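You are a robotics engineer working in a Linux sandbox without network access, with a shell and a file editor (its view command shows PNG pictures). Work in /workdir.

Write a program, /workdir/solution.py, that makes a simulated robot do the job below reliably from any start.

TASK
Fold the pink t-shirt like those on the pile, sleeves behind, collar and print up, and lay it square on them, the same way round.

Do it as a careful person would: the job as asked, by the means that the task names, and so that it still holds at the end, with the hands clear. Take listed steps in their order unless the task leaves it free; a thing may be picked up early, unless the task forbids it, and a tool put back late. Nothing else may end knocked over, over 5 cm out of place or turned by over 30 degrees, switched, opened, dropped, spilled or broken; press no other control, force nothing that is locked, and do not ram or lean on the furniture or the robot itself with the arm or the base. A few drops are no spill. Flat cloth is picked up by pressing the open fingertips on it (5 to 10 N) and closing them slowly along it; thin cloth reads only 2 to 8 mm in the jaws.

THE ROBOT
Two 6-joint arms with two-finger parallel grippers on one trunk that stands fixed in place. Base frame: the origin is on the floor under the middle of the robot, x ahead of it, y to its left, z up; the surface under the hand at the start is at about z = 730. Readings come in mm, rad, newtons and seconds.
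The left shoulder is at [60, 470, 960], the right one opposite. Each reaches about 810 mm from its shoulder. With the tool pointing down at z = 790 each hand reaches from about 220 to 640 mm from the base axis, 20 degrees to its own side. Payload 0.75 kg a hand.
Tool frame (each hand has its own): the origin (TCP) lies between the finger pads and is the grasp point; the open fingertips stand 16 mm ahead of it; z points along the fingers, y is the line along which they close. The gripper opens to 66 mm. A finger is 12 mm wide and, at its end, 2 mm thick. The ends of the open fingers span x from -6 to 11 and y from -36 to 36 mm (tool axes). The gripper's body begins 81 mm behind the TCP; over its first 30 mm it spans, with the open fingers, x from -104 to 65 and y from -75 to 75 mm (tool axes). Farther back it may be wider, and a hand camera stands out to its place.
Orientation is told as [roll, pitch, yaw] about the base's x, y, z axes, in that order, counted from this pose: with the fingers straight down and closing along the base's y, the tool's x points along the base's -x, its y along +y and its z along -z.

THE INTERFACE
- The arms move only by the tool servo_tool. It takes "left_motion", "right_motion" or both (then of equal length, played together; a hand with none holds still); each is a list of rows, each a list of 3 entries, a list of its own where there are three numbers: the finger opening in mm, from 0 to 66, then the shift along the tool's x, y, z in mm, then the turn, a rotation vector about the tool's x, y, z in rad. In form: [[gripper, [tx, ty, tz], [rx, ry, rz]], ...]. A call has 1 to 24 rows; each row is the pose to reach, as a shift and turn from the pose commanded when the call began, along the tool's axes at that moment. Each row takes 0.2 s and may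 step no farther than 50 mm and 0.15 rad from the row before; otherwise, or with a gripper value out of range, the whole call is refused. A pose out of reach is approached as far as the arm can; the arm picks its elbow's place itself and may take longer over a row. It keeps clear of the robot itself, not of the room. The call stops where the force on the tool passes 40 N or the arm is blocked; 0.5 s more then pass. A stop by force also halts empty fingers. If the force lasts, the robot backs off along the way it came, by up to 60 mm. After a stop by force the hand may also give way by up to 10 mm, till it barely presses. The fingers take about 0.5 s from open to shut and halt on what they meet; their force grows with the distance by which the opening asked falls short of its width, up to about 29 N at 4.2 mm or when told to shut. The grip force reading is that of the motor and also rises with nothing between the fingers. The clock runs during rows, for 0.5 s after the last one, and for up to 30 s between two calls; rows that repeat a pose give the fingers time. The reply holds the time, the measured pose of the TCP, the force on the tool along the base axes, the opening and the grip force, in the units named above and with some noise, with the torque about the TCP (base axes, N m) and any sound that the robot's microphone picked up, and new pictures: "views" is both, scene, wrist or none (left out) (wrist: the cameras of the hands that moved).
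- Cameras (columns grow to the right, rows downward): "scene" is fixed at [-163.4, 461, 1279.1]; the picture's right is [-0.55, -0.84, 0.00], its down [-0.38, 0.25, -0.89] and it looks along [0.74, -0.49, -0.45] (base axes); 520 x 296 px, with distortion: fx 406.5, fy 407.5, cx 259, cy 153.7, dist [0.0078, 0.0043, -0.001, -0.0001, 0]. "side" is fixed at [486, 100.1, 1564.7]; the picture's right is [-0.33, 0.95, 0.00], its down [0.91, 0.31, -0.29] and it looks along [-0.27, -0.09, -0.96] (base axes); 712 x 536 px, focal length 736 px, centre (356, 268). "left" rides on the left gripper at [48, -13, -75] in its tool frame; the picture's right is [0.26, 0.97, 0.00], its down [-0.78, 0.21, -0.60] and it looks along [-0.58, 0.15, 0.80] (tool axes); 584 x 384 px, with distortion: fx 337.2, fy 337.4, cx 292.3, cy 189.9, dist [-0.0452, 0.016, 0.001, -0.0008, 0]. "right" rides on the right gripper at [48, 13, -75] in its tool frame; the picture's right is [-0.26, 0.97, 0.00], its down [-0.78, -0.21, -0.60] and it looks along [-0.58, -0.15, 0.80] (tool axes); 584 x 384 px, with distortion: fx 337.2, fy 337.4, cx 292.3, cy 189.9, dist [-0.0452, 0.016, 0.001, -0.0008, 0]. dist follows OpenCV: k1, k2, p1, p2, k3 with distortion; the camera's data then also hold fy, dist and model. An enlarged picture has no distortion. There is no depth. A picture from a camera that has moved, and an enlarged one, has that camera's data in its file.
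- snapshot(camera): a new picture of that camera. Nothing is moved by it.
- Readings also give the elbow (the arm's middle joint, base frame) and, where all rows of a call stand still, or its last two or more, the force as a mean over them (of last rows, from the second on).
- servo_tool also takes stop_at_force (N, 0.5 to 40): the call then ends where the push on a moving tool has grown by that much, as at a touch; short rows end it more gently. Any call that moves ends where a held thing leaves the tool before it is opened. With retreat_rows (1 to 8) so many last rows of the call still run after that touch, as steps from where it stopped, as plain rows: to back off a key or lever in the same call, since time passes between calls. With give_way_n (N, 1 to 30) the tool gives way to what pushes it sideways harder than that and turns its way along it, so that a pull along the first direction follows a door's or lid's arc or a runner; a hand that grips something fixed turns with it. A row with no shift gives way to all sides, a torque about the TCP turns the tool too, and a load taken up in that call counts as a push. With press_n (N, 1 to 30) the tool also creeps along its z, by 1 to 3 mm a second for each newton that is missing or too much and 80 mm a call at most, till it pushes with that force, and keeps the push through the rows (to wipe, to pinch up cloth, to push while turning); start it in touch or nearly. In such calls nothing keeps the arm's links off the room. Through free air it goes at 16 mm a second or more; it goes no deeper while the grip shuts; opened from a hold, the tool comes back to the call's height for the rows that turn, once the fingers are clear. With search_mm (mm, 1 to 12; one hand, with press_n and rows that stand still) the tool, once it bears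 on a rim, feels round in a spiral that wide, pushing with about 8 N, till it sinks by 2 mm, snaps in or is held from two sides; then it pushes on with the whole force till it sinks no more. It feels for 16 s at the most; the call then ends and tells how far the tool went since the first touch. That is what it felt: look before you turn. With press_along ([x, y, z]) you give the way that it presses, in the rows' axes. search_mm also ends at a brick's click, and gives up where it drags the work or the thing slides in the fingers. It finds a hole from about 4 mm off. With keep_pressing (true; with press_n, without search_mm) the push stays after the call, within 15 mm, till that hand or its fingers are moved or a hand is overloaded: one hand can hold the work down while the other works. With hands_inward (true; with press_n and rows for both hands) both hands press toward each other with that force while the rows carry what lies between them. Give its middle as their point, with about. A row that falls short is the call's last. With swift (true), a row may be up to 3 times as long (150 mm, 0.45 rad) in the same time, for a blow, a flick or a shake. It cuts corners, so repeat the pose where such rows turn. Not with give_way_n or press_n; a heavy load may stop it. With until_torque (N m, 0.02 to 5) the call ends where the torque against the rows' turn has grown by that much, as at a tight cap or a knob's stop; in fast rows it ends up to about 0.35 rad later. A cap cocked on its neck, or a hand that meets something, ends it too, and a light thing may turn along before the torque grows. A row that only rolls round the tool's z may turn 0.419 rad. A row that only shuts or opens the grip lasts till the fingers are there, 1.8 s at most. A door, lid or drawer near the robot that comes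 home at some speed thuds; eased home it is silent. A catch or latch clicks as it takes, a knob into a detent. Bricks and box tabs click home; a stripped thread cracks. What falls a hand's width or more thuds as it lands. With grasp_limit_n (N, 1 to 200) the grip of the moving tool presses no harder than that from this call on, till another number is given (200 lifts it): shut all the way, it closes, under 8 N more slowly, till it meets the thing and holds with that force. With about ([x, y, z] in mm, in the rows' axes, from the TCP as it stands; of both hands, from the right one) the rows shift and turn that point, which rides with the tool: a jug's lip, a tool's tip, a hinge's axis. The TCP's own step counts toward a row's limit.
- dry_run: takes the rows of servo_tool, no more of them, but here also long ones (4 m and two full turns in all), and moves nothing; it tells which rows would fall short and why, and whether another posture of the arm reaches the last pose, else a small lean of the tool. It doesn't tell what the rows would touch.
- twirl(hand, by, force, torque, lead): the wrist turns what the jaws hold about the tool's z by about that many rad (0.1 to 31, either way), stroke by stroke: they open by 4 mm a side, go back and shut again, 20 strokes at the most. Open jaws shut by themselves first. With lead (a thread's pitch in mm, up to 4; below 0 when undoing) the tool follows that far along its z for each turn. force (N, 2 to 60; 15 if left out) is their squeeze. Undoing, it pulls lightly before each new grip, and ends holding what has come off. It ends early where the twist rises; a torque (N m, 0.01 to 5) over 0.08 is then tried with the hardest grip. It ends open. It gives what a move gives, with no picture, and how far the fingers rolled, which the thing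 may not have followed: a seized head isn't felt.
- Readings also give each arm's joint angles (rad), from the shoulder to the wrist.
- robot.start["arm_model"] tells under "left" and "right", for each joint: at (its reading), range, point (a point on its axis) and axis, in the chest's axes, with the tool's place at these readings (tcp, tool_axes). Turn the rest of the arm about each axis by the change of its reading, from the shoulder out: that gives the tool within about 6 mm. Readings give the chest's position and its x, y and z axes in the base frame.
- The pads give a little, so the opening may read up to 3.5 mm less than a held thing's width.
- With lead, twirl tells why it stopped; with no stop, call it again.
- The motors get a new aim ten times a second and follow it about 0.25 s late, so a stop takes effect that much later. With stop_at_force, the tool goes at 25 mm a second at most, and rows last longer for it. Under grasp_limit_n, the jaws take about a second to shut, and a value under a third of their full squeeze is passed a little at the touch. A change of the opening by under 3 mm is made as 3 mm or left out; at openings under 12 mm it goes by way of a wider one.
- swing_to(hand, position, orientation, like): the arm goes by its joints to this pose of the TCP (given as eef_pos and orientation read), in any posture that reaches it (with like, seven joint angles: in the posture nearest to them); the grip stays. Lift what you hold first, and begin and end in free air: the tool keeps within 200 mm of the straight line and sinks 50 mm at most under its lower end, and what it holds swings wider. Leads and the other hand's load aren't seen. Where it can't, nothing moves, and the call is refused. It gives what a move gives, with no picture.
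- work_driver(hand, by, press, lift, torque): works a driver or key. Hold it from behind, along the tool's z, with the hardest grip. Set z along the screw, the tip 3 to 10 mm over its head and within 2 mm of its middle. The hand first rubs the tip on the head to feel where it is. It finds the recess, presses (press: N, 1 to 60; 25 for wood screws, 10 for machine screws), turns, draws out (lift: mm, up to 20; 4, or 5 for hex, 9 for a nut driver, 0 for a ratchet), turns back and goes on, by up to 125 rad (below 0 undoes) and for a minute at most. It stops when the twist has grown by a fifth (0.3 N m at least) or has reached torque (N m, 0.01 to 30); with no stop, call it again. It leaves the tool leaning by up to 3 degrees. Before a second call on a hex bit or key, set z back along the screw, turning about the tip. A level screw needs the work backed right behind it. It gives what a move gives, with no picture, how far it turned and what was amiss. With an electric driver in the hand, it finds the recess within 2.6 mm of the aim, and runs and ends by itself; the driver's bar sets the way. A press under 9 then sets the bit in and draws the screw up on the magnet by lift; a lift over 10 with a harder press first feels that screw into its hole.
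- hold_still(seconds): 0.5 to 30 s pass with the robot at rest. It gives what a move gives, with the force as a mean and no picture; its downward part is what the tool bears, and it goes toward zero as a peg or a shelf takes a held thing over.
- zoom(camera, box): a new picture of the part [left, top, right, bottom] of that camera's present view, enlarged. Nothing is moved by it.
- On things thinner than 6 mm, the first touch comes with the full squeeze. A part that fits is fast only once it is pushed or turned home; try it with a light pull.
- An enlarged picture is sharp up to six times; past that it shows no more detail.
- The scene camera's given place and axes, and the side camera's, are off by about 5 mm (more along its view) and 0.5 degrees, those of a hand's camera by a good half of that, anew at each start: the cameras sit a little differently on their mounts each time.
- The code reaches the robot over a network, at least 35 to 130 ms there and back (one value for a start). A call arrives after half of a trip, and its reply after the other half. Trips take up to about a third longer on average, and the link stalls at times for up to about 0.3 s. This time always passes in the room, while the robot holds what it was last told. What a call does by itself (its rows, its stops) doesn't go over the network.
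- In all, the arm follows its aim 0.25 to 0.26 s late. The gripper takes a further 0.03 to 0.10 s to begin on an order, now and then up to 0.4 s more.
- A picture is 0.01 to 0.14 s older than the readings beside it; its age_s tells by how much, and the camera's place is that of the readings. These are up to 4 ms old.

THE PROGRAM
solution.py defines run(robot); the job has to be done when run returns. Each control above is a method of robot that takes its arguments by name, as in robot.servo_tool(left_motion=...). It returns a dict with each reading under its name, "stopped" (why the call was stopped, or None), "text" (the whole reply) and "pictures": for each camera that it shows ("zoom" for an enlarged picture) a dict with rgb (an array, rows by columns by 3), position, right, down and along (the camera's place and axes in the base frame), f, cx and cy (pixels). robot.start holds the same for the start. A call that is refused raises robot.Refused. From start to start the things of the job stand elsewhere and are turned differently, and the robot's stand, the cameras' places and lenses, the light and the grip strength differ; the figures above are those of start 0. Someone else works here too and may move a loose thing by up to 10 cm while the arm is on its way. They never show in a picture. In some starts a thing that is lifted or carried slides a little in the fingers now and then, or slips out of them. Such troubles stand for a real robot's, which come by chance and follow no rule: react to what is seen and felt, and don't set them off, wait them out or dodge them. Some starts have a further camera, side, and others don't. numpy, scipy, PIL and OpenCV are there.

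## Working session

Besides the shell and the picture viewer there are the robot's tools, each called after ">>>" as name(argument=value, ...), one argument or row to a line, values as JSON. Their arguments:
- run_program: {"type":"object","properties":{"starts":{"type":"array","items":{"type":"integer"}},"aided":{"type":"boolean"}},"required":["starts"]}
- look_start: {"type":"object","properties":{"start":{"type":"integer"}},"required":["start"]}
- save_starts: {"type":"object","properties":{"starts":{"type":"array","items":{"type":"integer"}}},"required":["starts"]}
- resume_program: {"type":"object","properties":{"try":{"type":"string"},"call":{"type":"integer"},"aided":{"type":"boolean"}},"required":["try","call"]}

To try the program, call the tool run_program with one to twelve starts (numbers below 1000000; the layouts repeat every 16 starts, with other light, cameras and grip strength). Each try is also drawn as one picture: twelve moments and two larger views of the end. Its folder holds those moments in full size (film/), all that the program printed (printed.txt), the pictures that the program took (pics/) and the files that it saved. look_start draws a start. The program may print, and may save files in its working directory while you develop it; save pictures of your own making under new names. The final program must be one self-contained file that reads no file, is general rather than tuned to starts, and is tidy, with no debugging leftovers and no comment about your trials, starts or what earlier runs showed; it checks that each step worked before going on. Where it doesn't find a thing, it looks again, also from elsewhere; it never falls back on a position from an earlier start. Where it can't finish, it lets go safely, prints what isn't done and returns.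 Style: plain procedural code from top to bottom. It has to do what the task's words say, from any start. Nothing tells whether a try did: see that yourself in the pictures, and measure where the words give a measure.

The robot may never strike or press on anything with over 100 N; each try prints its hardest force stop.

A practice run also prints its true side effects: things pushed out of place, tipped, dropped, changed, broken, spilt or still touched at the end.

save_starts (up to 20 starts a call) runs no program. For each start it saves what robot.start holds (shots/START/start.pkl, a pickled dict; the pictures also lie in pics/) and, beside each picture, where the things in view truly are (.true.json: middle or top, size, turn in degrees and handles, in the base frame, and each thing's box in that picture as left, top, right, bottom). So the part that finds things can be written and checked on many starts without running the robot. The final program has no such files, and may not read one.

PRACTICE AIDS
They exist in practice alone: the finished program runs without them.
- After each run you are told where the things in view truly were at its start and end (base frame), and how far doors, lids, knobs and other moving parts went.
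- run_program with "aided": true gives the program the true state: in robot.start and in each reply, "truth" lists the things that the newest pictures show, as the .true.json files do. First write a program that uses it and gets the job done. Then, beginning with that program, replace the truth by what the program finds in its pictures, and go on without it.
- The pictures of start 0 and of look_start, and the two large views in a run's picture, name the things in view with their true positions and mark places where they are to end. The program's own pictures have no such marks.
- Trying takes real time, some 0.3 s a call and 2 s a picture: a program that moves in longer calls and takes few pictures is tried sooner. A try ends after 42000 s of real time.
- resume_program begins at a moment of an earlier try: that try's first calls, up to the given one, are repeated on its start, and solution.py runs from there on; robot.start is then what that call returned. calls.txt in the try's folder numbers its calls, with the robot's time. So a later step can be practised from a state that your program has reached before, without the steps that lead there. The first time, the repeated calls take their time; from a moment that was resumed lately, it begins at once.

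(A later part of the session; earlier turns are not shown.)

```bash
cd /workdir; ls; ls dev; wc dev/core.py; cat dev/core.py
```

```text
dev
pics
runs
shots
solution.py
start0
a.png
b.png
cal.py
cl.py
cloth.py
col.py
core.py
core_013.py
core_014.py
core_024.py
core_028.py
core_029.py
core_042.py
d.png
dv.py
e1.py
e2.py
e3.py
e4.py
e5.py
e6.py
e7.py
e8.py
fake.py
fk.py
fp.py
fr15.pkl
fr19.pkl
ft.py
geo.py
gr.py
held15.pkl
held18.pkl
hg.py
jit.py
kin.py
lib0.py
lib1.py
log.txt
me.py
mk.sh
mont.py
o15.txt
o19.txt
off.py
ov.py
ov_scene.png
ov_side.png
overview.py
packet0.pkl
packet1.pkl
packet2.pkl
pk.py
pnp.json
pnp.py
rs.py
s1.py
s10.py
s11.py
s2.py
s3.py
s4.py
s5.py
s6.py
s7.py
s8.py
s9.py
sk.py
st.py
st0.py
st_017_start24.py
st_026_start23.py
st_029_start36.py
st_029_start37.py
st_038_start48.py
st_038_start61.py
strip1.pkl
strip15_0.pkl
strip19_0.pkl
strip2.pkl
strip3.pkl
t1.py
t2.py
t3.py
t4.py
tail.py
tb.py
tp.py
tv.py
util.py
v1.py
v2.py
v3.py
v4.py
v5.py
vw.py
wl.py
x1.py
x2.py
x3.py
xf.py
xl.py
xn.py
zf.py
zm.py
  885  5616 43558 dev/core.py
"""Fold the pink t-shirt like those on the pile and lay it square on them.

The shirt is turned across the table, both sides are folded under, and the
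strip is lifted by its middle and laid on the pile, the hem half underneath.
That takes both hands, so the pile is drawn within their reach and then put back.

Lengths are in mm and headings in degrees. A place on a shirt is (u, v): u runs
from the hem to the collar and v to the left of the middle line.
"""
from collections import namedtuple
from types import SimpleNamespace

import cv2
import numpy as np
from scipy import ndimage, optimize
from scipy.spatial.transform import Rotation

HANDS = {"left": 1, "right": -1}
UP = np.array([0.0, 0.0, 1.0])
DOWNWARD = np.diag([-1.0, 1.0, -1.0])
TABLE = 730.0
PILE_HEIGHT = 42.0
OPEN = 66.0

# Corners of the gripper, from the fingertips in tool axes.
GRIPPER = np.array([(x, y, z) for x in (-28, 28) for y in (-75, 75) for z in (-97, -130)]
                   + [(x, y, z) for x, z in ((66, -92), (-104, -97), (-104, -135)) for y in (-22, 22)]
                   + [(x, y, -55) for x in (-18, 22) for y in (-35, 35)], float)
LEANS = np.radians([(x, y, 0) for x in range(-70, 71, 5) for y in range(-70, 71, 5)])

# Likely errors of a camera (place, turn) and of its arm (place, joint angles).
CAMERA_ERRORS = np.r_[[3.0] * 3, [0.006] * 3]
ARM_ERRORS = np.r_[[5.0] * 3, np.radians([1, 1, 1, 3, 2.5, 3])]

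# The shirt's outline, running on past the hem, and the middle and radius of its print.
LEFT_HALF = np.array([(-50, 166.5), (262, 167), (249, 204), (340, 258), (347, 252), (380, 200),
                      (409, 141), (438, 68), (449, 55), (437, 28), (434, 1)])
OUTLINE = np.vstack([LEFT_HALF, LEFT_HALF[::-1] * [1, -1]]).astype(np.float32)
OUTLINE_DISTANCE = np.array([[-cv2.pointPolygonTest(OUTLINE, (u, v), True) for v in range(0, 400, 2)] for u in range(-150, 600, 2)])
PRINT_U, PRINT_RADIUS = 290, 54
MIDDLE = 225
PACKET_MIDDLE = 337

CELL = 5
GRID = np.stack(np.meshgrid(np.arange(0, 850, CELL), np.arange(-850, 650, CELL), indexing="ij"), -1)

# For each side fold: the line's v at the hem and at the shoulder, and the hands' way from
# their highest point back to it, as (inward, upward). The second stays tauter, to spare the first.
SIDE_FOLDS = ((74, 70, [(148, 163), (126, 121), (62, 46), (12, 17), (-16, 12)]),
              (78, 74, [(145, 158), (123, 116), (42, 54), (4, 24), (-8, 12)]))

# The strip folds in half at this u. Tilting the hands after the pinch keeps its hanging sides folded.
HALF_FOLD = 209
PINCH_TILT, HANG_TILT = 36, 50

# Where the strip and the pile lie for that step.
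STRIP_PLACE, STRIP_HEADING = np.array([420.0, 118.0]), 5
PILE_PLACE, PILE_HEADING = np.array([390.0, -145.0]), 19

# A shirt lies with (MIDDLE, 0) at (x, y) and shows from u = start on. Of its sides, none, the left
# or both are folded, at v = width there and at v = width + taper at the collar.
Shirt = namedtuple("Shirt", "x y heading folds width taper start height")
FLAT = Shirt(450, 0, 0, 0, 89, 0, 0, 2)
FOLDED = Shirt(330, -400, 0, 2, 89, 0, MIDDLE, PILE_HEIGHT - 8)

state = SimpleNamespace()


class Trouble(Exception):
    """A step didn't work."""


# ---------------------------------------------------------------- geometry

def direction(heading):
    angle = np.radians(heading)
    return np.stack([np.cos(angle), np.sin(angle)], -1)


def heading_of(vector):
    return np.degrees(np.arctan2(vector[1], vector[0]))


def wrapped(degrees):
    return (degrees + 180) % 360 - 180


def above(xy, height):
    xy = np.asarray(xy, float)
    return np.concatenate([xy, np.full(xy.shape[:-1] + (1,), TABLE + height)], -1)


def turned(vector):
    return Rotation.from_rotvec(vector).as_matrix()


def turn_between(a, b):
    return Rotation.from_matrix(a.T @ b).as_rotvec()


def tool_axes(yaw, tilt=0):
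    """Fingers closing across yaw, their tips level and tilted toward it."""
    angles = np.stack(np.broadcast_arrays(yaw, -np.asarray(tilt)), -1)
    return Rotation.from_euler("ZY", angles, degrees=True).as_matrix() @ DOWNWARD


def lean_and_yaw(hand, tool):
    """A tool's lean from upright, and its yaw counted from the middle of the wrist's range."""
    axis = np.cross(-UP, tool[:, 2])
    lean = axis * np.arccos(np.clip(-tool[2, 2], -1, 1)) / (np.linalg.norm(axis) + 1e-9)
    middle = -30 * HANDS[hand]
    return np.r_[lean, np.radians(middle + wrapped(heading_of(-turned(-lean) @ tool[:, 0]) - middle))]


def leaned(tool, heading, degrees):
    return turned(np.r_[direction(heading - 90), 0] * np.radians(degrees)) @ tool


def spot(shirt, u, v=0):
    u, v = np.asarray(u, float)[..., None], np.asarray(v, float)[..., None]
    return (shirt.x, shirt.y) + (u - MIDDLE) * direction(shirt.heading) + v * direction(shirt.heading + 90)


def on_shirt(shirt, points):
    offset = points - np.array([shirt.x, shirt.y])
    return offset @ direction(shirt.heading) + MIDDLE, offset @ direction(shirt.heading + 90)


def is_packet(shirt):
    return shirt.start > MIDDLE / 2


def middle_of(shirt):
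    return spot(shirt, PACKET_MIDDLE if is_packet(shirt) else MIDDLE)


def placed(shirt, place, heading):
    """The same shirt with its middle at this place."""
    x, y = place - middle_of(shirt._replace(x=0, y=0, heading=heading))
    return shirt._replace(x=x, y=y, heading=heading)


def lies_at(shirt, place, heading, distance, turn):
    return np.linalg.norm(place - middle_of(shirt)) < distance and abs(wrapped(heading - shirt.heading)) < turn


def half_width(shirt, u):
    return shirt.width + shirt.taper * (u / MIDDLE - 1)


def outside(shirt, points):
    """How far the points lie outside the shirt's outline; negative within it."""
    u, v = on_shirt(shirt, points)
    whole = ndimage.map_coordinates(OUTLINE_DISTANCE, [(u + 150) / 2, abs(v) / 2], order=1, mode="nearest")
    edge = half_width(shirt, u)
    return np.max([whole, shirt.start - u, v - edge, -v - edge][:2 + shirt.folds], 0)


def curve(corners, step):
    """Evenly spaced points along a line with rounded corners, eased at its ends."""
    points = np.array(corners, float)
    for _ in range(2):
        cuts = np.stack([0.75 * points[:-1] + 0.25 * points[1:], 0.25 * points[:-1] + 0.75 * points[1:]], 1)
        points = np.vstack([points[0], *cuts, points[-1]])
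    length = np.r_[0, np.cumsum(np.linalg.norm(np.diff(points, axis=0), axis=1))]
    stops = eased(length[-1] / step) * length[-1]
    return np.stack([np.interp(stops, length, column) for column in points.T], 1)


def eased(steps):
    sizes = np.r_[0.5, np.ones(max(int(np.ceil(steps)) - 1, 0)), 0.5]
    return np.cumsum(sizes) / sizes.sum()


# ---------------------------------------------------------------- the arms

def arm(hand, tip, tool):
    """Joint axes, points on them and joint angles for fingertip poses."""
    shoulder = np.array([60, 470 * HANDS[hand], 960.0])
    wrist = tip - 216 * tool[..., 2] - shoulder
    radius, span = np.hypot(wrist[..., 0], wrist[..., 1]), np.linalg.norm(wrist, axis=-1)
    bent = np.minimum(span, 604)
    slope = np.arctan2(radius, wrist[..., 2])
    upper = slope - np.arccos(np.clip((306 ** 2 + bent ** 2 - 300 ** 2) / (612 * bent), -1, 1))
    lower = slope + np.arccos(np.clip((300 ** 2 + bent ** 2 - 306 ** 2) / (600 * bent), -1, 1))
    outward = wrist * [1, 1, 0] / radius[..., None]
    elbow = 306 * (outward * np.sin(upper)[..., None] + UP * np.cos(upper)[..., None])
    forearm = outward * np.sin(lower)[..., None] + UP * np.cos(lower)[..., None]
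    across = np.cross(UP, outward)
    hinge = np.cross(forearm, tool[..., 2])
    sine = np.linalg.norm(hinge, axis=-1)
    axes = (UP, across, across, forearm, hinge / (sine[..., None] + 1e-9), tool[..., 2])
    points = (0 * wrist, 0 * wrist, elbow, wrist, wrist, wrist)
    return SimpleNamespace(
        axes=np.stack(np.broadcast_arrays(*axes), -2), points=np.stack(points, -2) + shoulder, span=span, upper=upper,
        twist=np.arctan2((np.cross(across, hinge) * forearm).sum(-1), (across * hinge).sum(-1)),
        bend=np.arctan2(sine, (forearm * tool[..., 2]).sum(-1)),
        roll=np.arctan2((hinge * tool[..., 0]).sum(-1), (hinge * tool[..., 1]).sum(-1)))


def strain(hand, tip, tool):
    """By about how many mm poses pass the arm's limits or near the trunk, wall or table."""
    joints = arm(hand, tip, tool)
    body = np.asarray(tip)[..., None, :] + np.einsum("...ij,kj->...ki", tool, GRIPPER)
    excess = np.broadcast_arrays(
        joints.span - 585, (joints.upper - 1.38) * 400, (0.3 - joints.bend) * 200, (joints.bend - 2.05) * 200,
        (abs(joints.twist) - 1.9) * 100, (abs(joints.roll) - 2.85) * 200,
        np.minimum(195 - body[..., 0], 850 - body[..., 2]).max(-1),
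        body[..., 0].max(-1) - state.wall, TABLE + 15 - body[..., 2].min(-1), 0)
    return np.max(excess, 0)


def reading(hand):
    """The fingertips' place and the tool's axes as the motors tell them."""
    tool = Rotation.from_euler("xyz", state.reply[hand + "_orientation"]).as_matrix() @ DOWNWARD
    return np.array(state.reply[hand + "_eef_pos"]) + 16 * tool[:, 2], tool


def misreading(joints, tip, errors):
    """The shift and turn from a pose as read to the true one."""
    shift = errors[6:9] + errors[9:] @ np.cross(joints.axes, tip - joints.points)
    return shift, turned(errors[9:] @ joints.axes)


def pose(hand):
    tip, tool = reading(hand)
    shift, turn = misreading(arm(hand, tip, tool), tip, state.errors[hand])
    return tip + shift, turn @ tool


def as_read(hand, tip, tool):
    read_tip, read_tool = tip, tool
    for _ in range(2):
        shift, turn = misreading(arm(hand, read_tip, read_tool), read_tip, state.errors[hand])
        read_tip, read_tool = tip - shift, turn.T @ tool
    return read_tip, read_tool


def play(paths, per_call=24, **options):
    """Take the hands along their lists of (fingertip place, tool axes, opening).

    Each call starts from the readings, so short calls keep closer to the path.
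    """
    ahead = [{hand: (*as_read(hand, tip, tool), gap) for hand, (tip, tool, gap) in zip(paths, stop)}
             for stop in zip(*paths.values())]
    hitches = 0
    while ahead:
        begin = last = {hand: reading(hand) for hand in paths}
        rows, passed = [], []
        for index, stop in enumerate(ahead):
            moves = {hand: (stop[hand][0] - last[hand][0], turn_between(last[hand][1], stop[hand][1])) for hand in paths}
            parts = 1 + int(max(max(np.linalg.norm(shift) / 47, np.linalg.norm(turn) / 0.148) for shift, turn in moves.values()))
            for share in np.arange(1, parts + 1) / parts:
                rows.append({hand: (last[hand][0] + shift * share, last[hand][1] @ turned(turn * share), stop[hand][2])
                             for hand, (shift, turn) in moves.items()})
                passed.append(index + (share == 1))
            last = stop
        rows = rows[:int(np.ceil(len(rows) / np.ceil(len(rows) / per_call)))]
        motions = {}
        for hand, (tip0, tool0) in begin.items():
            motions[hand + "_motion"] = [
                [float(gap), (tool0.T @ (tip - tip0 - 16 * (tool - tool0)[:, 2])).tolist(), turn_between(tool0, tool).tolist()]
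                for tip, tool, gap in (row[hand] for row in rows)]
            state.gap[hand] = rows[-1][hand][2]
        state.reply = state.robot.servo_tool(views="none", **motions, **options)
        reached = passed[len(rows) - 1]
        stopped = state.reply["stopped"]
        if stopped or "out of reach" in state.reply["text"]:
            hitches += 1
            if hitches > 4 or (stopped and "left the tool" not in state.reply["text"]):
                raise Trouble("an arm was stopped on its way")
            misses = [sum(np.linalg.norm(row[hand][0] - reading(hand)[0]) + abs(row[hand][2] - state.reply[hand + "_grip_width"])
                          + 100 * np.linalg.norm(turn_between(row[hand][1], reading(hand)[1])) for hand in paths) for row in rows]
            reached = max(passed[int(np.argmin(misses))], 1)
        ahead = ahead[reached:]


def within_reach(hand, tips, tools):
    """The tools along a path, leaned smoothly and no more than reach and room demand."""
    size = (LEANS ** 2).sum(1)
    change = 12 * ((LEANS[:, None] - LEANS) ** 2).sum(-1)
    cost, came_from, leans = np.where(size == 0, 0, 1e9), [], turned(LEANS)
    for tip, tool in zip(tips, tools):
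        total = cost + change
        came_from.append(total.argmin(1))
        cost = total.min(1) + size + strain(hand, tip, leans @ tool) ** 2 / 4
    chosen = [cost.argmin()]
    for earlier in came_from[:0:-1]:
        chosen.append(earlier[chosen[-1]])
    lean = LEANS[chosen[::-1]]
    lean[1:-1] = (lean[:-2] + 2 * lean[1:-1] + lean[2:]) / 4
    return turned(lean) @ np.array(tools)


def follow(tips, tools=None, gap=None, per_call=24):
    """Take the fingertips along these points while the tools turn to the given axes."""
    paths = {}
    for hand, points in tips.items():
        now = pose(hand)[1]
        turns = np.linspace(lean_and_yaw(hand, now), lean_and_yaw(hand, tools[hand] if tools else now), len(points) + 1)[1:]
        wanted = turned(turns[:, :3]) @ tool_axes(np.degrees(turns[:, 3]))
        paths[hand] = [(tip, tool, state.gap[hand] if gap is None else gap)
                       for tip, tool in zip(points, within_reach(hand, points, wanted))]
    play(paths, per_call)


def move(goals, gap=None, step=42):
    """Take each hand straight to its (fingertip place, tool axes)."""
    now = {hand: pose(hand) for hand in goals}
    shares = eased(max(max(np.linalg.norm(tip - now[hand][0]) / step,
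                           np.linalg.norm(lean_and_yaw(hand, tool) - lean_and_yaw(hand, now[hand][1])) / 0.135)
                       for hand, (tip, tool) in goals.items()))
    follow({hand: now[hand][0] + np.outer(shares, tip - now[hand][0]) for hand, (tip, _) in goals.items()},
           {hand: tool for hand, (_, tool) in goals.items()}, gap)


def shift_by(shifts, gap=None, step=25):
    move({hand: (pose(hand)[0] + shift, pose(hand)[1]) for hand, shift in shifts.items()}, gap, step)
< truncated lines 432-708 >
...radians(turns), UP))
    scales = 1 + np.outer(np.linspace(0, stretch, len(turns)), [1, 1, 0])
    play({hand: [(centre + np.r_[shift, 0] + spin @ (pose(hand)[0] - centre) * scale, spin @ pose(hand)[1], state.gap[hand])
                 for shift, spin, scale in zip(shifts, spins, scales)] for hand in hands}, **options)


def press(hands, newtons):
    """Options for a move in which these hands keep pressing straight down."""
    down = np.mean([-UP @ pose(hand)[1] for hand in hands], 0)
    return {"press_n": newtons, "press_along": (down / np.linalg.norm(down)).tolist()}


def press_down(grips, gap, height, newtons):
    """Set the fingertips on the cloth, till they sink no farther."""
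    descend(grips, gap, height + 8)
    for _ in range(3):
        before = {hand: pose(hand)[0][2] for hand in grips}
        set_fingers(grips, [gap] * 3, **press(grips, newtons))
        if all(before[hand] - pose(hand)[0][2] < 7 for hand in grips):
            return


def slide_shirt(shirt, place, heading):
    """Slide and turn the shirt on the table under both hands' fingertips."""
    for _ in range(4):
        if lies_at(shirt, place, heading, 30, 8):
            return shirt
        goal = placed(shirt, place, heading)
        grips = sliding_grips(shirt, goal)
        hover(grips, 24)
        if still_there("pink", shirt, HANDS):
            press_down(grips, 24, shirt.height, 5)
            way, turn = place - middle_of(shirt), heading - shirt.heading
            shares = eased(max(abs(turn) / 7, np.linalg.norm(way) / 15))
            carry_along(HANDS, middle_of(shirt), np.outer(1 - (1 - shares) ** 2, way), shares * turn, stretch=0.06, **press(HANDS, 5))
            shift_by(dict.fromkeys(HANDS, 70 * UP), step=35)
            shirt = goal
        shirt = find("pink", [shirt])
    raise Trouble("the pink t-shirt couldn't be turned")


def thickness(hand):
    """What the fingers hold, as a firm grip would read it."""
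    return state.reply[hand + "_grip_width"] - 0.05 * max(25 - state.reply[hand + "_gripper_force"], 0)


def work_fingers(hands, gaps, drift, newtons):
    """Open or close the pressing fingers; the hands shift by drift for each mm that the fingers close."""
    play({hand: [(pose(hand)[0] + np.r_[drift, 0] * (state.gap[hand] - gap) + pose(hand)[1][:, 0] * 0.1 * row, pose(hand)[1], gap)
                 for row, gap in enumerate(gaps)] for hand in hands}, grasp_limit_n=25, **press(hands, newtons))


def holding(hands):
    return all(thickness(hand) > 1.4 for hand in hands)


def pinch(grips, gap, least, height, newtons, drift=np.zeros(2)):
    """Press the open fingertips on the cloth, close them and lift a little; tell whether they hold it."""
    hands = list(grips)
    press_down(grips, gap, height, newtons)
    for attempt in range(3):
        work_fingers(hands, [*range(gap - 5, 7, -5), 5, 0, 0], drift, min(newtons + 2 * attempt, 10))
        hands = [hand for hand in hands if thickness(hand) < least]
        if not hands or attempt == 2 or (attempt == 1 and not holding(hands)):
            break
        work_fingers(hands, np.linspace(0, gap, 5)[1:], drift, 3)
        set_fingers(hands, [gap] * 3, **press(hands, min(newtons + 2 * attempt + 2, 10)))
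    if holding(grips):
        play({hand: [(pose(hand)[0] + UP * rise, pose(hand)[1], 0) for rise in (10, 22, 34)] for hand in grips})
    if holding(grips):
        return True
    let_go(grips, gap)
    return False


def fold_side(shirt):
    """Lift the next side along its fold line, let the flap hang, and lay the shirt back on top of it."""
    side, gap = (1, -1)[shirt.folds], 44
    at_hem, at_shoulder, fall = SIDE_FOLDS[shirt.folds]
    reach, lift = fall[0]
    rise = [(0, 15), (8, 40), (0.35 * reach, 0.72 * lift), (0.8 * reach, lift), (reach, lift)]
    for attempt in range(4):
        ends = {"left": (396 - 6 * attempt, at_shoulder), "right": (shirt.start + 22 + 6 * attempt, at_hem)}
        inward = -side * direction(shirt.heading + 90)
        places = {hand: spot(shirt, u, side * (v + gap / 2)) for hand, (u, v) in ends.items()}
        grips = {hand: (xy, level_tool(hand, xy, shirt.heading - 90 - 90 * HANDS[hand])) for hand, xy in places.items()}
        hover(grips, gap)
        shapes = [shirt]
        if still_there("pink", shirt, HANDS) and pinch(grips, gap, 2.5, shirt.height, 6, inward / 2):
            slack = max(shirt.start, 0)
            line = {hand: spot(shirt, u + HANDS[hand] * slack / 2, side * v) for hand, (u, v) in ends.items()}
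            for corners in (rise, fall):
                follow({hand: np.array([above(line[hand] + inward * d, z) for d, z in curve(corners, 28)]) for hand in HANDS},
                       {hand: tool for hand, (_, tool) in grips.items()})
            let_go(HANDS)
            shapes.insert(0, shirt._replace(folds=shirt.folds + 1, start=0, height=10))
        seen = find("pink", shapes)
        if seen.folds > shirt.folds and seen.width < 115:
            return seen
        shirt = seen if seen.folds == shirt.folds else placed(shirt, middle_of(seen), seen.heading)
    raise Trouble("a side of it didn't fold under")


def draw_pile():
    """Slide the pile under the right hand's fingertips to where both hands reach over it."""
    for _ in range(5):
        pile, centre = state.pile, middle_of(state.pile)
        if lies_at(pile, PILE_PLACE, PILE_HEADING, 22, 9):
            return
        grips = {"right": (centre, level_tool("right", centre, pile.heading + 60))}
        hover(grips, OPEN, PILE_HEIGHT)
        if still_there("green", pile, list(grips)):
            state.home = state.home or pile
            press_down(grips, OPEN, PILE_HEIGHT, 9)
            way, turn = (PILE_PLACE - centre) * 1.03, PILE_HEADING - pile.heading
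            shares = eased(max(np.linalg.norm(way) / 18, abs(turn) / 5))
            carry_along(grips, centre, np.outer(shares, way), shares * turn, **press(grips, 9))
            shift_by({"right": 70 * UP}, step=35)
            pile = placed(pile, PILE_PLACE, PILE_HEADING)
        state.pile = find("green", [pile], ["right"], spread=45)
    if not lies_at(state.pile, PILE_PLACE, PILE_HEADING, 45, 20):
        raise Trouble("the pile couldn't be drawn within reach")


def carry_strip(corners, apart, step, tilt, lean, per_call=24):
    """Take the strip's fold through corners of (place, height, heading), held at v = apart on either side."""
    points = curve([(*xy, height, heading) for xy, height, heading in corners], step)
    places, heights, headings = points[:, :2], points[:, 2], points[:, 3]
    tips = {hand: np.c_[places + side * apart * direction(headings + 90), TABLE + heights] for hand, side in HANDS.items()}
    tools = {hand: leaned(tool_axes(headings[-1] - side * 90, tilt), headings[-1], lean) for hand, side in HANDS.items()}
    follow(tips, tools, per_call=per_call)


def lift_strip(shirt):
    """Pinch the strip where it is to fold in half and raise it a little; tell where it lay and is held."""
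    gap = 50
    for _ in range(4):
        grips = {hand: (spot(shirt, HALF_FOLD, side * max(shirt.width - 45, 41)), tool_axes(shirt.heading - side * 90, PINCH_TILT))
                 for hand, side in HANDS.items()}
        hover(grips, gap)
        if agreement(take_views(["scene"]), "green", state.pile, 20)[1] > 0.25:
            state.pile = find_pile()
            draw_pile()
        elif still_there("pink", shirt, HANDS) and pinch(grips, gap, 4.4, shirt.height, 7):
            apart = np.linalg.norm(pose("left")[0] - pose("right")[0]) / 2 + 1
            low, high = ((spot(shirt, HALF_FOLD + along), height, shirt.heading) for along, height in ((0, 20), (24, 130)))
            carry_strip([low, high], apart, 30, PINCH_TILT + 4, 4)
            if holding(HANDS):
                return shirt, apart
            carry_strip([high, low], apart, 30, PINCH_TILT, 0)
            let_go(HANDS)
        shirt = find("pink", [shirt])
    raise Trouble("it couldn't be lifted by its middle")


def square_up(pile):
    """Nudge both sides of the folded shirt in line with the pile's."""
    def beside(v):
        return {hand: (spot(pile, PACKET_MIDDLE + 45, side * v), tool_axes(pile.heading - side * 90, 12)) for hand, side in HANDS.items()}

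    gap = 46
    hover(beside(140), gap, PILE_HEIGHT)
    descend(beside(140), gap, 37)
    for stops in ([(115, 37)] * 2, [(92, 37)] * 2, [(92, 37)] * 2, [(107, 40), (127, 52), (132, 90), (132, 130)]):
        play({hand: [(above(beside(v)[hand][0], height), beside(v)[hand][1], gap) for v, height in stops] for hand in HANDS})


def lay_on_pile(shirt):
    """Lift the strip by its middle and lay it on the pile, from the collar end to the fold."""
    shirt, apart = lift_strip(shirt)
    pile = state.pile
    rise = [(spot(shirt, HALF_FOLD + along), height, shirt.heading) for along, height in ((24, 130), (40, 220), (40, 300), (40, 327))]
    top, landed, low, down = ((spot(pile, PACKET_MIDDLE + along), PILE_HEIGHT + height, pile.heading)
                              for along, height in ((150, 280), (80, 200), (-40, 70), (-98, 18)))
    carry_strip([*rise, top], apart, 30, HANG_TILT, 12)
    if not holding(HANDS):
        raise Trouble("it slipped out of the fingers")
    carry_strip([top, landed], apart, 15, HANG_TILT, 12, per_call=2)
    carry_strip([landed, low], apart, 24, HANG_TILT, 12, per_call=4)
    carry_strip([low, down], apart, 18, PINCH_TILT, 12, per_call=3)
    let_go(HANDS)
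    state.pile, state.top = pile._replace(height=PILE_HEIGHT + 22), "pink"
    square_up(pile)
    state.pile = find("pink", [state.pile], tolerance=0.25)
    if not lies_at(state.pile, middle_of(pile), pile.heading, 25, 15):
        raise Trouble("it came to lie askew")


def push_plan(pile, side):
    """A push on one side of the pile, along a gentle curve toward its home, and what it leaves to do."""
    normal, depth = pile.heading + side, 92 if side % 180 else 114
    centre, shares = middle_of(pile), eased(11)

    def path(values):
        steps = np.diff(shares, prepend=0) * values[0]
        bends = np.repeat(values[1:], 3) * steps
        return np.cumsum(direction(normal + np.cumsum(bends) - bends / 2) * steps[:, None], 0), np.cumsum(bends)

    def miss(values):
        shifts, turns = path(values)
        return np.r_[(centre + shifts[-1] - middle_of(state.home)) / 15, (pile.heading + turns[-1] - state.home.heading) / 8, 3 * values[1:]]

    fit = optimize.least_squares(miss, [50, 0, 0, 0, 0], bounds=([5] + [-0.24] * 4, [520] + [0.24] * 4), x_scale=[1000, 1, 1, 1, 1])
    shifts, turns = path(fit.x)
    contact = centre - depth * direction(normal) - 95 * fit.x[1:].mean() * direction(normal + 90)
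    begin = contact - 28 * direction(normal)
    spins = turned(np.outer(np.radians(turns), UP))
    tips = np.vstack([above(begin, 8), above(centre + shifts, 8) + spins @ np.r_[contact - centre, 0]])
    tilts = np.arange(28, -1, -2)
    tools = np.concatenate([tool_axes(normal, tilts), tool_axes(normal + 180, -tilts)])
    strains = strain("right", tips[:, None], np.concatenate([tools[None], spins[:, None] @ tools])).max(0)
    best = np.argmin(strains + np.tile(28 - tilts, 2) / 4)
    return SimpleNamespace(begin=begin, contact=contact, tool=tools[best], shifts=shifts, turns=turns, normal=normal,
                           cost=fit.cost + (strains[best] / 12) ** 2 + (side > 0))


def push_pile(pile):
    """Push the pile toward its home with the right hand's two fingertips; tell where it should be now."""
    push = min((push_plan(pile, side) for side in (-90, 0, 90, 180)), key=lambda plan: plan.cost)
    grips = {"right": (push.begin, push.tool)}
    hover(grips, OPEN, 30)
    descend(grips, OPEN, 11)
    if pose("right")[0][2] > TABLE + 25:
        shift_by({"right": 90 * UP})
        return pile
    play({"right": [(above(xy, 11), push.tool, OPEN) for xy in np.linspace(push.begin, push.contact, 3)[1:]]})
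    rows = np.linspace(0, 11, max(round(np.linalg.norm(push.shifts[-1]) / 16), 3))
    x, y, turns = (np.interp(rows, range(12), column) for column in (*push.shifts.T, push.turns))
    carry_along(grips, middle_of(pile), np.c_[x, y], turns, per_call=8)
    back = np.r_[direction(push.normal + turns[-1]) * -30, 0]
    follow({"right": pose("right")[0] + np.array([back / 2, back, back + 45 * UP, back + 90 * UP])})
    return placed(pile, middle_of(pile) + push.shifts[-1], pile.heading + turns[-1])


def put_pile_back():
    if state.home is None:
        return
    pile, place = state.pile, middle_of(state.home)
    for attempt in range(5):
        if lies_at(pile, place, state.home.heading, 20 + 4 * attempt, 14 + 3 * attempt):
            return
        pile = find(state.top, [push_pile(pile)], ["right"], spread=21, tolerance=0.25, turn=140)
    if not lies_at(pile, place, state.home.heading, 42, 26):
        raise Trouble("it didn't follow the pushes")


def work_place(shirt, pile):
    """Where the flat shirt can turn clear of the wall and the pile."""
    corners = spot(pile, np.linspace(MIDDLE, 449, 9), 105)
    room = np.sqrt(np.maximum(295 ** 2 - (corners[:, 0] - 400) ** 2, 0))
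    return np.array([400, np.clip(max((corners[:, 1] + room).max(), min(shirt.y + 90, 40)), -40, 140)])


def fold_and_stack():
    shirt = survey()
    state.wall = spot(shirt, 449)[0] + 35
    state.pile = find_pile()
    if shirt.y < -45:
        shirt = slide_shirt(shirt, np.array([min(shirt.x, 440), 20]), shirt.heading)
    shirt = slide_shirt(shirt, work_place(shirt, state.pile), 90)
    shirt = fold_side(fold_side(shirt))
    shirt = slide_shirt(shirt, STRIP_PLACE, STRIP_HEADING)
    draw_pile()
    lay_on_pile(shirt)


def stand_clear():
    """Lower and let go of any cloth still held, and take the hands up and to their sides."""
    shut = [hand for hand in HANDS if state.gap[hand] == 0]
    if shut:
        shift_by({hand: UP * min(TABLE + 100 - pose(hand)[0][2], 0) for hand in shut})
        let_go(shut, OPEN)
    low = [hand for hand in HANDS if pose(hand)[0][2] < TABLE + 140]
    if low:
        shift_by({hand: UP * (TABLE + 150 - pose(hand)[0][2]) for hand in low})
    move({hand: (np.array([330, 380 * side, 1020.0]), tool_axes(-side * 60)) for hand, side in HANDS.items()})


def run(robot):
    state.robot, state.reply, state.wall = robot, robot.start, 680
    state.gap = dict.fromkeys(HANDS, OPEN)
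    state.errors = {"left": np.zeros(15), "right": np.zeros(15), "scene": np.zeros(6)}
    state.pile, state.home, state.top = None, None, "green"
    for step, failure in ((fold_and_stack, "The pink t-shirt isn't folded square on the pile"),
                          (stand_clear, "The hands aren't clear"),
                          (put_pile_back, "The pile isn't back in its place"),
                          (stand_clear, "The hands aren't clear")):
        try:
            step()
        except (Trouble, robot.Refused) as trouble:
            print("%s: %s." % (failure, trouble))
```

```bash
cd /workdir; sed -n 298,590p dev/core.py
```

```text
    for hand, points in tips.items():
        now = pose(hand)[1]
        turns = np.linspace(lean_and_yaw(hand, now), lean_and_yaw(hand, tools[hand] if tools else now), len(points) + 1)[1:]
        wanted = turned(turns[:, :3]) @ tool_axes(np.degrees(turns[:, 3]))
        paths[hand] = [(tip, tool, state.gap[hand] if gap is None else gap)
                       for tip, tool in zip(points, within_reach(hand, points, wanted))]
    play(paths, per_call)


def move(goals, gap=None, step=42):
    """Take each hand straight to its (fingertip place, tool axes)."""
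    now = {hand: pose(hand) for hand in goals}
    shares = eased(max(max(np.linalg.norm(tip - now[hand][0]) / step,
                           np.linalg.norm(lean_and_yaw(hand, tool) - lean_and_yaw(hand, now[hand][1])) / 0.135)
                       for hand, (tip, tool) in goals.items()))
    follow({hand: now[hand][0] + np.outer(shares, tip - now[hand][0]) for hand, (tip, _) in goals.items()},
           {hand: tool for hand, (_, tool) in goals.items()}, gap)


def shift_by(shifts, gap=None, step=25):
    move({hand: (pose(hand)[0] + shift, pose(hand)[1]) for hand, shift in shifts.items()}, gap, step)


def set_fingers(hands, gaps, **options):
    play({hand: [(*pose(hand), gap) for gap in gaps] for hand in hands}, **options)


def level_tool(hand, xy, yaw, tilt=0):
    """Axes near these with which both fingertips can press on the table at xy."""
    turns, tilts = (grid.ravel() for grid in np.meshgrid(np.arange(-30, 31, 3), np.arange(-45, 46, 3)))
    tools = tool_axes(yaw + turns, tilts)
    return tools[np.argmin(strain(hand, above(xy, -15), tools) ** 2 + (turns / 15) ** 2 + ((tilts - tilt) / 30) ** 2)]


def hover(grips, gap, height=0):
    move({hand: (above(xy, height + 70), tool) for hand, (xy, tool) in grips.items()}, gap)


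def descend(grips, gap, height):
    for clearance in (16, 0):
        play({hand: [(above(xy, height + clearance), tool, gap)] * 2 for hand, (xy, tool) in grips.items()})


def let_go(hands, gap=24):
    set_fingers(hands, [gap] * 2)
    shift_by({hand: 30 * UP - 40 * pose(hand)[1][:, 2] for hand in hands})


# ---------------------------------------------------------------- seeing

def describe(camera, picture):
    """Sort a picture's pixels into pink, green and those that the robot hides."""
    lens = np.array([[picture["f"], 0, picture["cx"]], [0, picture.get("fy", picture["f"]), picture["cy"]], [0, 0, 1]])
    rgb = cv2.undistort(np.array(picture["rgb"], np.uint8), lens, np.array(picture.get("dist", [0] * 5), float))
    rgb = cv2.GaussianBlur(rgb.astype(np.float32), (0, 0), 0.8) + 4
    red, yellow, light = np.log(rgb[..., 0] / rgb[..., 1]), np.log(rgb[..., 1] / rgb[..., 2]), rgb.max(2)
    white = np.percentile(light, 90)
    grey = (np.hypot(red, yellow) < 0.16) & (light > 0.7 * white)
    if grey.mean() > 0.02:
        red, yellow = red - np.median(red[grey]), yellow - np.median(yellow[grey])
    hidden = light < 0.42 * white
    colours = {"pink": (red - 1.3 * np.maximum(yellow - 0.04, 0) > 0.13) & (yellow > -0.1) & ~hidden,
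               "green": (red < -0.1) & (abs(yellow - 0.04) < 0.12) & ~hidden}
    view = SimpleNamespace(camera=camera, lens=lens, colours=colours, hidden=hidden, position=np.array(picture["position"], float),
                           axes=np.array([picture["right"], picture["down"], picture["along"]], float).T)
    if camera in HANDS:
        view.tip, view.tool = reading(camera)
        view.joints = arm(camera, view.tip, view.tool)
    return view


def take_views(cameras):
    views = []
    for camera in cameras:
        state.reply = {**state.reply, **state.robot.snapshot(camera=camera)}
        views.append(describe(camera, state.reply["pictures"][camera]))
    return views


def camera_place(view, errors):
    errors = errors[view.camera]
    axes = view.axes @ turned(errors[3:6])
    if view.camera not in HANDS:
        return view.position + errors[:3], axes
    shift, turn = misreading(view.joints, view.tip, errors)
    return view.tip + shift + turn @ (view.position + view.tool @ errors[:3] - view.tip), turn @ axes


def edge_rays(view, colour):
    """Rays, in the camera's axes, through the free edges of the large patches of a colour."""
    mask = cv2.morphologyEx(view.colours[colour].astype(np.uint8), cv2.MORPH_CLOSE, np.ones((3, 3), np.uint8))
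    contours = [c[:, 0] for c in cv2.findContours(mask, cv2.RETR_EXTERNAL, cv2.CHAIN_APPROX_NONE)[0] if cv2.contourArea(c) > 300]
    pixels = np.vstack(contours + [np.zeros((0, 2), int)])
    solid = ndimage.binary_opening(view.hidden, np.ones((7, 7)))
    unsure = ndimage.binary_dilation(solid, np.ones((9, 9)), border_value=1)
    pixels = pixels[~unsure[pixels[:, 1], pixels[:, 0]]][::5]
    return np.c_[pixels, np.ones(len(pixels))] @ np.linalg.inv(view.lens).T


def landing(view, rays, height, errors):
    """Where rays meet the level of the cloth, and how uncertain that is."""
    position, axes = camera_place(view, errors)
    rays = rays @ axes.T
    drop = np.maximum(-rays[:, 2], 0.05)
    depth = (position[2] - TABLE - height) / drop
    slant = np.hypot(rays[:, 0], rays[:, 1]) / drop
    return position[:2] + rays[:, :2] * depth[:, None], 1 + depth / view.lens[0, 0] * (1 + slant) / 2 + min(height, 6) * slant / 2


def evidence(views, colour, height):
    """A map of the table: above 0 where the colour is seen, below 0 where something else is."""
    total = np.zeros(GRID.shape[:2], np.float32)
    for view in views:
        position, axes = camera_place(view, state.errors)
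        offset = above(GRID, height) - position
        pixel = offset @ axes @ view.lens.T
        pixel = np.where(pixel[..., 2:] > 1, pixel[..., :2] / np.maximum(pixel[..., 2:], 1), -9).astype(np.float32)
        votes = np.where(view.hidden, 0, 2.0 * view.colours[colour] - 1).astype(np.float32)
        total += cv2.remap(votes, pixel, None, cv2.INTER_LINEAR) * offset[..., 2] ** 2 / (offset ** 2).sum(-1)
    return total


def zones(shirt, points, margin):
    """Which points lie on the plain cloth, on the print, and in a band round the shirt."""
    distance = outside(shirt, points)
    from_print = np.linalg.norm(points - spot(shirt, PRINT_U), axis=-1) - PRINT_RADIUS
    return (distance < -margin) & (from_print > margin), from_print < -margin, (distance > margin) & (distance < margin + 35)


def search(views, colour, shirt, spread):
    """The place and heading, within spread of the shirt's, at which its shape fits best."""
    seen = np.clip(evidence(views, colour, shirt.height), -1, 1)
    seen = cv2.copyMakeBorder(seen, 64, 64, 64, 64, cv2.BORDER_CONSTANT)
    points = np.stack(np.meshgrid(*[np.arange(-64, 65) * CELL] * 2, indexing="ij"), -1)
    best = (-np.inf, shirt)
    for heading in shirt.heading + np.arange(-spread, spread + 1, 3):
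        cloth, _, band = zones(shirt._replace(x=0, y=0, heading=heading), points, 0)
        score = cv2.matchTemplate(seen, cloth.astype(np.float32) - band.astype(np.float32), cv2.TM_CCORR)
        x, y = GRID[np.unravel_index(score.argmax(), score.shape)]
        if score.max() > best[0]:
            best = (score.max(), shirt._replace(x=x, y=y, heading=wrapped(heading)))
    return best[1]


def refine(views, colour, shirt):
    """Fit the shirt's place and heading, and the folds of the pink one, to the edges in the views."""
    points, noise = map(np.concatenate, zip(*[landing(view, edge_rays(view, colour), shirt.height, state.errors) for view in views]))
    names = ["x", "y", "heading"]
    if colour == "pink":
        names += ["width", "taper"] * (shirt.folds > 0) + ["start"] * int(shirt.folds == 0 or is_packet(shirt))
    begin = values = np.array([getattr(shirt, name) for name in names], float)

    def misfit(values):
        return np.r_[outside(shirt._replace(**dict(zip(names, values))), points) / noise, (values - begin) / 30]

    for scale in (10, 5, 2, 1):
        values = optimize.least_squares(misfit, values, loss="cauchy", f_scale=scale, max_nfev=25).x
    return shirt._replace(**dict(zip(names, values)))


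def agreement(views, colour, shirt, margin=12):
    """The share of the shirt that is in view, and the share of it and round it that looks wrong."""
    seen = evidence(views, colour, shirt.height)
    cloth, _, band = zones(shirt, GRID, margin)
    wrong = (cloth & (seen < -0.2)).sum() + (band & (seen > 0.2)).sum()
    in_view = (cloth & (abs(seen) > 0.2)).sum()
    return in_view / max(cloth.sum(), 1), wrong / (in_view + 50)


def view_pose(hand, point, yaw, height, tilt):
    """A pose from which the hand's camera sees the point between the fingertips."""
    tilts, rolls = (grid.ravel() for grid in np.meshgrid(np.arange(-40, 41, 5), np.arange(-40, 41, 5)))
    tools = Rotation.from_euler("ZYX", np.c_[np.full(len(tilts), yaw), -tilts, rolls], degrees=True).as_matrix() @ DOWNWARD
    sight = tools @ [-0.38, 0.14 * HANDS[hand], 0.91]
    tips = point + sight * ((height + 90) / np.minimum(sight[:, 2], -0.3))[:, None] - tools @ [48, -13 * HANDS[hand], -91]
    best = np.argmin(strain(hand, tips, tools) ** 2 + ((tilts - tilt) / 20) ** 2 + (rolls / 20) ** 2)
    return tips[best], tools[best]


def look_at(points, height, turn, tilt=-12):
    """Move the hands to where their cameras see these points, and take pictures."""
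    goals = {hand: view_pose(hand, point, -HANDS[hand] * (90 - turn), height, tilt) for hand, point in points.items()}
    if len(goals) == 2:
        crowding = max(310 - (goals["left"][0][1] - goals["right"][0][1]), 0)
        goals = {hand: (tip + [0, HANDS[hand] * crowding / 2, 0], tool) for hand, (tip, tool) in goals.items()}
    move(goals, OPEN)
    return take_views(points)


def calibrate(views, shirt):
    """Fit the errors of the cameras and arms, and the flat shirt's place, to its outline in all views."""
    likely = {camera: np.r_[CAMERA_ERRORS, ARM_ERRORS] if camera in HANDS else 1.5 * CAMERA_ERRORS for camera in state.errors}
    cuts = np.cumsum([3] + [len(sizes) for sizes in likely.values()])
    rays = [edge_rays(view, "pink")[::2] for view in views]

    def unpack(values):
        place, *parts = np.split(values, cuts[:-1])
        moved = shirt._replace(x=shirt.x + 30 * place[0], y=shirt.y + 30 * place[1], heading=shirt.heading + 5 * place[2])
        return moved, {camera: part * sizes for (camera, sizes), part in zip(likely.items(), parts)}

    def misfit(values, scale):
        moved, errors = unpack(values)
        points, noise = map(np.concatenate, zip(*[landing(view, ray, shirt.height, errors) for view, ray in zip(views, rays)]))
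        miss = outside(moved, points) / noise / scale
        return np.r_[np.sign(miss) * np.sqrt(np.log1p(miss ** 2)) * min(scale, 2), values]

    values = np.zeros(cuts[-1])
    for scale in (15, 5, 2, 1):
        values = optimize.least_squares(misfit, values, args=(scale,), max_nfev=12, ftol=1e-3).x
    shirt, state.errors = unpack(values)
    return shirt


def survey():
    """Find the flat shirt; looking at it from several sides also tells how the arms misread."""
    views = take_views(state.errors)
    for _ in range(3):
        shirt = search(views, "pink", FLAT, 45)
        centre = np.clip((shirt.x, shirt.y), (350, -200), (550, 250))
        views = []
        for turn, height, tilt, shift in ((100, 330, -8, 100), (45, 360, -5, 60), (-10, 340, -12, 60)):
            views += look_at({hand: above(centre + (0, side * shift), 0) for hand, side in HANDS.items()}, height, turn, tilt)
        views += take_views(["scene"])
        shirt = calibrate(views, search(views, "pink", shirt, 12))
        shares = [agreement([view], "pink", shirt, 8) for view in views if view.camera in HANDS]
        if agreement(views, "pink", shirt)[0] > 0.7 and max(wrong for _, wrong in shares) < 0.06:
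            return shirt
        state.errors = {camera: 0 * errors for camera, errors in state.errors.items()}
    raise Trouble("the pink t-shirt wasn't found lying flat")


def find(colour, expected, hands=tuple(HANDS), spread=30, tolerance=0.1, turn=0):
    """Look for a shirt of one of the expected shapes, from elsewhere too if need be."""
    shirt = expected[0]
    for swing, height, widening in ((0, 330, 1), (40, 380, 2), (-20, 380, 2)):
        centre, apart = np.clip(middle_of(shirt), (300, -640), (560, 250)), 55 * (len(hands) - 1)
        views = look_at({hand: above(centre + (0, HANDS[hand] * apart), shirt.height) for hand in hands}, height, turn + swing)
        views += take_views(["scene"] if len(hands) == 2 else [])
        fits = [refine(views, colour, search(views, colour, shape, spread * widening)) for shape in expected]
        shirt = min(fits, key=lambda fit: agreement(views, colour, fit)[1])
        in_view, wrong = agreement(views, colour, shirt)
        if in_view > 0.65 and wrong < tolerance:
            return shirt
        if in_view < 0.15:
            shirt = expected[0]
    raise Trouble("the %s doesn't lie as expected" % ("pink t-shirt" if colour == "pink" else "pile"))


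def still_there(colour, shirt, hands):
    """Whether the shirt lies where it did, as seen from close by or else by a look from above."""
    if agreement(take_views([*hands, "scene"]), colour, shirt, 15)[1] < 0.12:
        return True
    poses, gap = {hand: pose(hand) for hand in hands}, max(state.gap[hand] for hand in hands)
    if not lies_at(find(colour, [shirt], hands), middle_of(shirt), shirt.heading, 12, 4):
        return False
    move(poses, gap)
    return True


def find_pile():
    views = take_views(["right", "scene"])
    guess = search(views, "green", FOLDED, 45)
    in_view, wrong = agreement(views, "green", guess, 25)
    return find("green", [guess if in_view > 0.1 and wrong < 0.3 else FOLDED], ["right"], spread=90)


# ---------------------------------------------------------------- handling

def sliding_grips(shirt, goal):
    """Two places to press on, and tool axes, that stay within reach while the shirt slides to goal."""
    width = (shirt.width if shirt.folds else 165) - 28
    u, v, yaw, tilt = (grid.ravel() for grid in np.meshgrid(
        np.linspace(50, 380, 12), np.linspace(-width, width, 8), (-30, 0, 30), (-20, 0, 12, 24), indexing="ij"))
    costs, tools = {}, {}
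    turn = goal.heading - shirt.heading
    for hand, side in HANDS.items():
        begin = yaw - side * 70 - turn / 2
        cost = (tilt / 24) ** 2 + (yaw / 60) ** 2
        for share in np.linspace(0, 1, 5):
            between = Shirt(*(a + (b - a) * share for a, b in zip(shirt, goal)))
            cost += strain(hand, above(spot(between, u, v), -15), tool_axes(begin + turn * share, tilt)) ** 2 / 10
        best = cost.reshape(-1, 12).argmin(1) + np.arange(0, len(u), 12)
        costs[hand], tools[hand] = cost[best], tool_axes(begin[best], tilt[best])
    u, v = u[::12], v[::12]
    total = costs["left"][:, None] + costs["right"]
    total += (np.hypot(u[:, None] + u - 2 * MIDDLE, v[:, None] + v) / 60) ** 2
    total += (np.maximum(260 - np.hypot(u[:, None] - u, v[:, None] - v), 0) / 30) ** 2
    total += 10 * ((abs(v[:, None]) < 25) | (abs(v) < 25) | (v[:, None] * v > 0))
    for lying in (shirt, goal):
        places = spot(lying, u, v)
        total += (np.maximum(60 - (places[:, None, 1] - places[:, 1]), 0) / 10) ** 2
    chosen = np.unravel_index(total.argmin(), total.shape)
    return {hand: (spot(shirt, u[k], v[k]), tools[hand][k]) for hand, k in zip(HANDS, chosen)}
```

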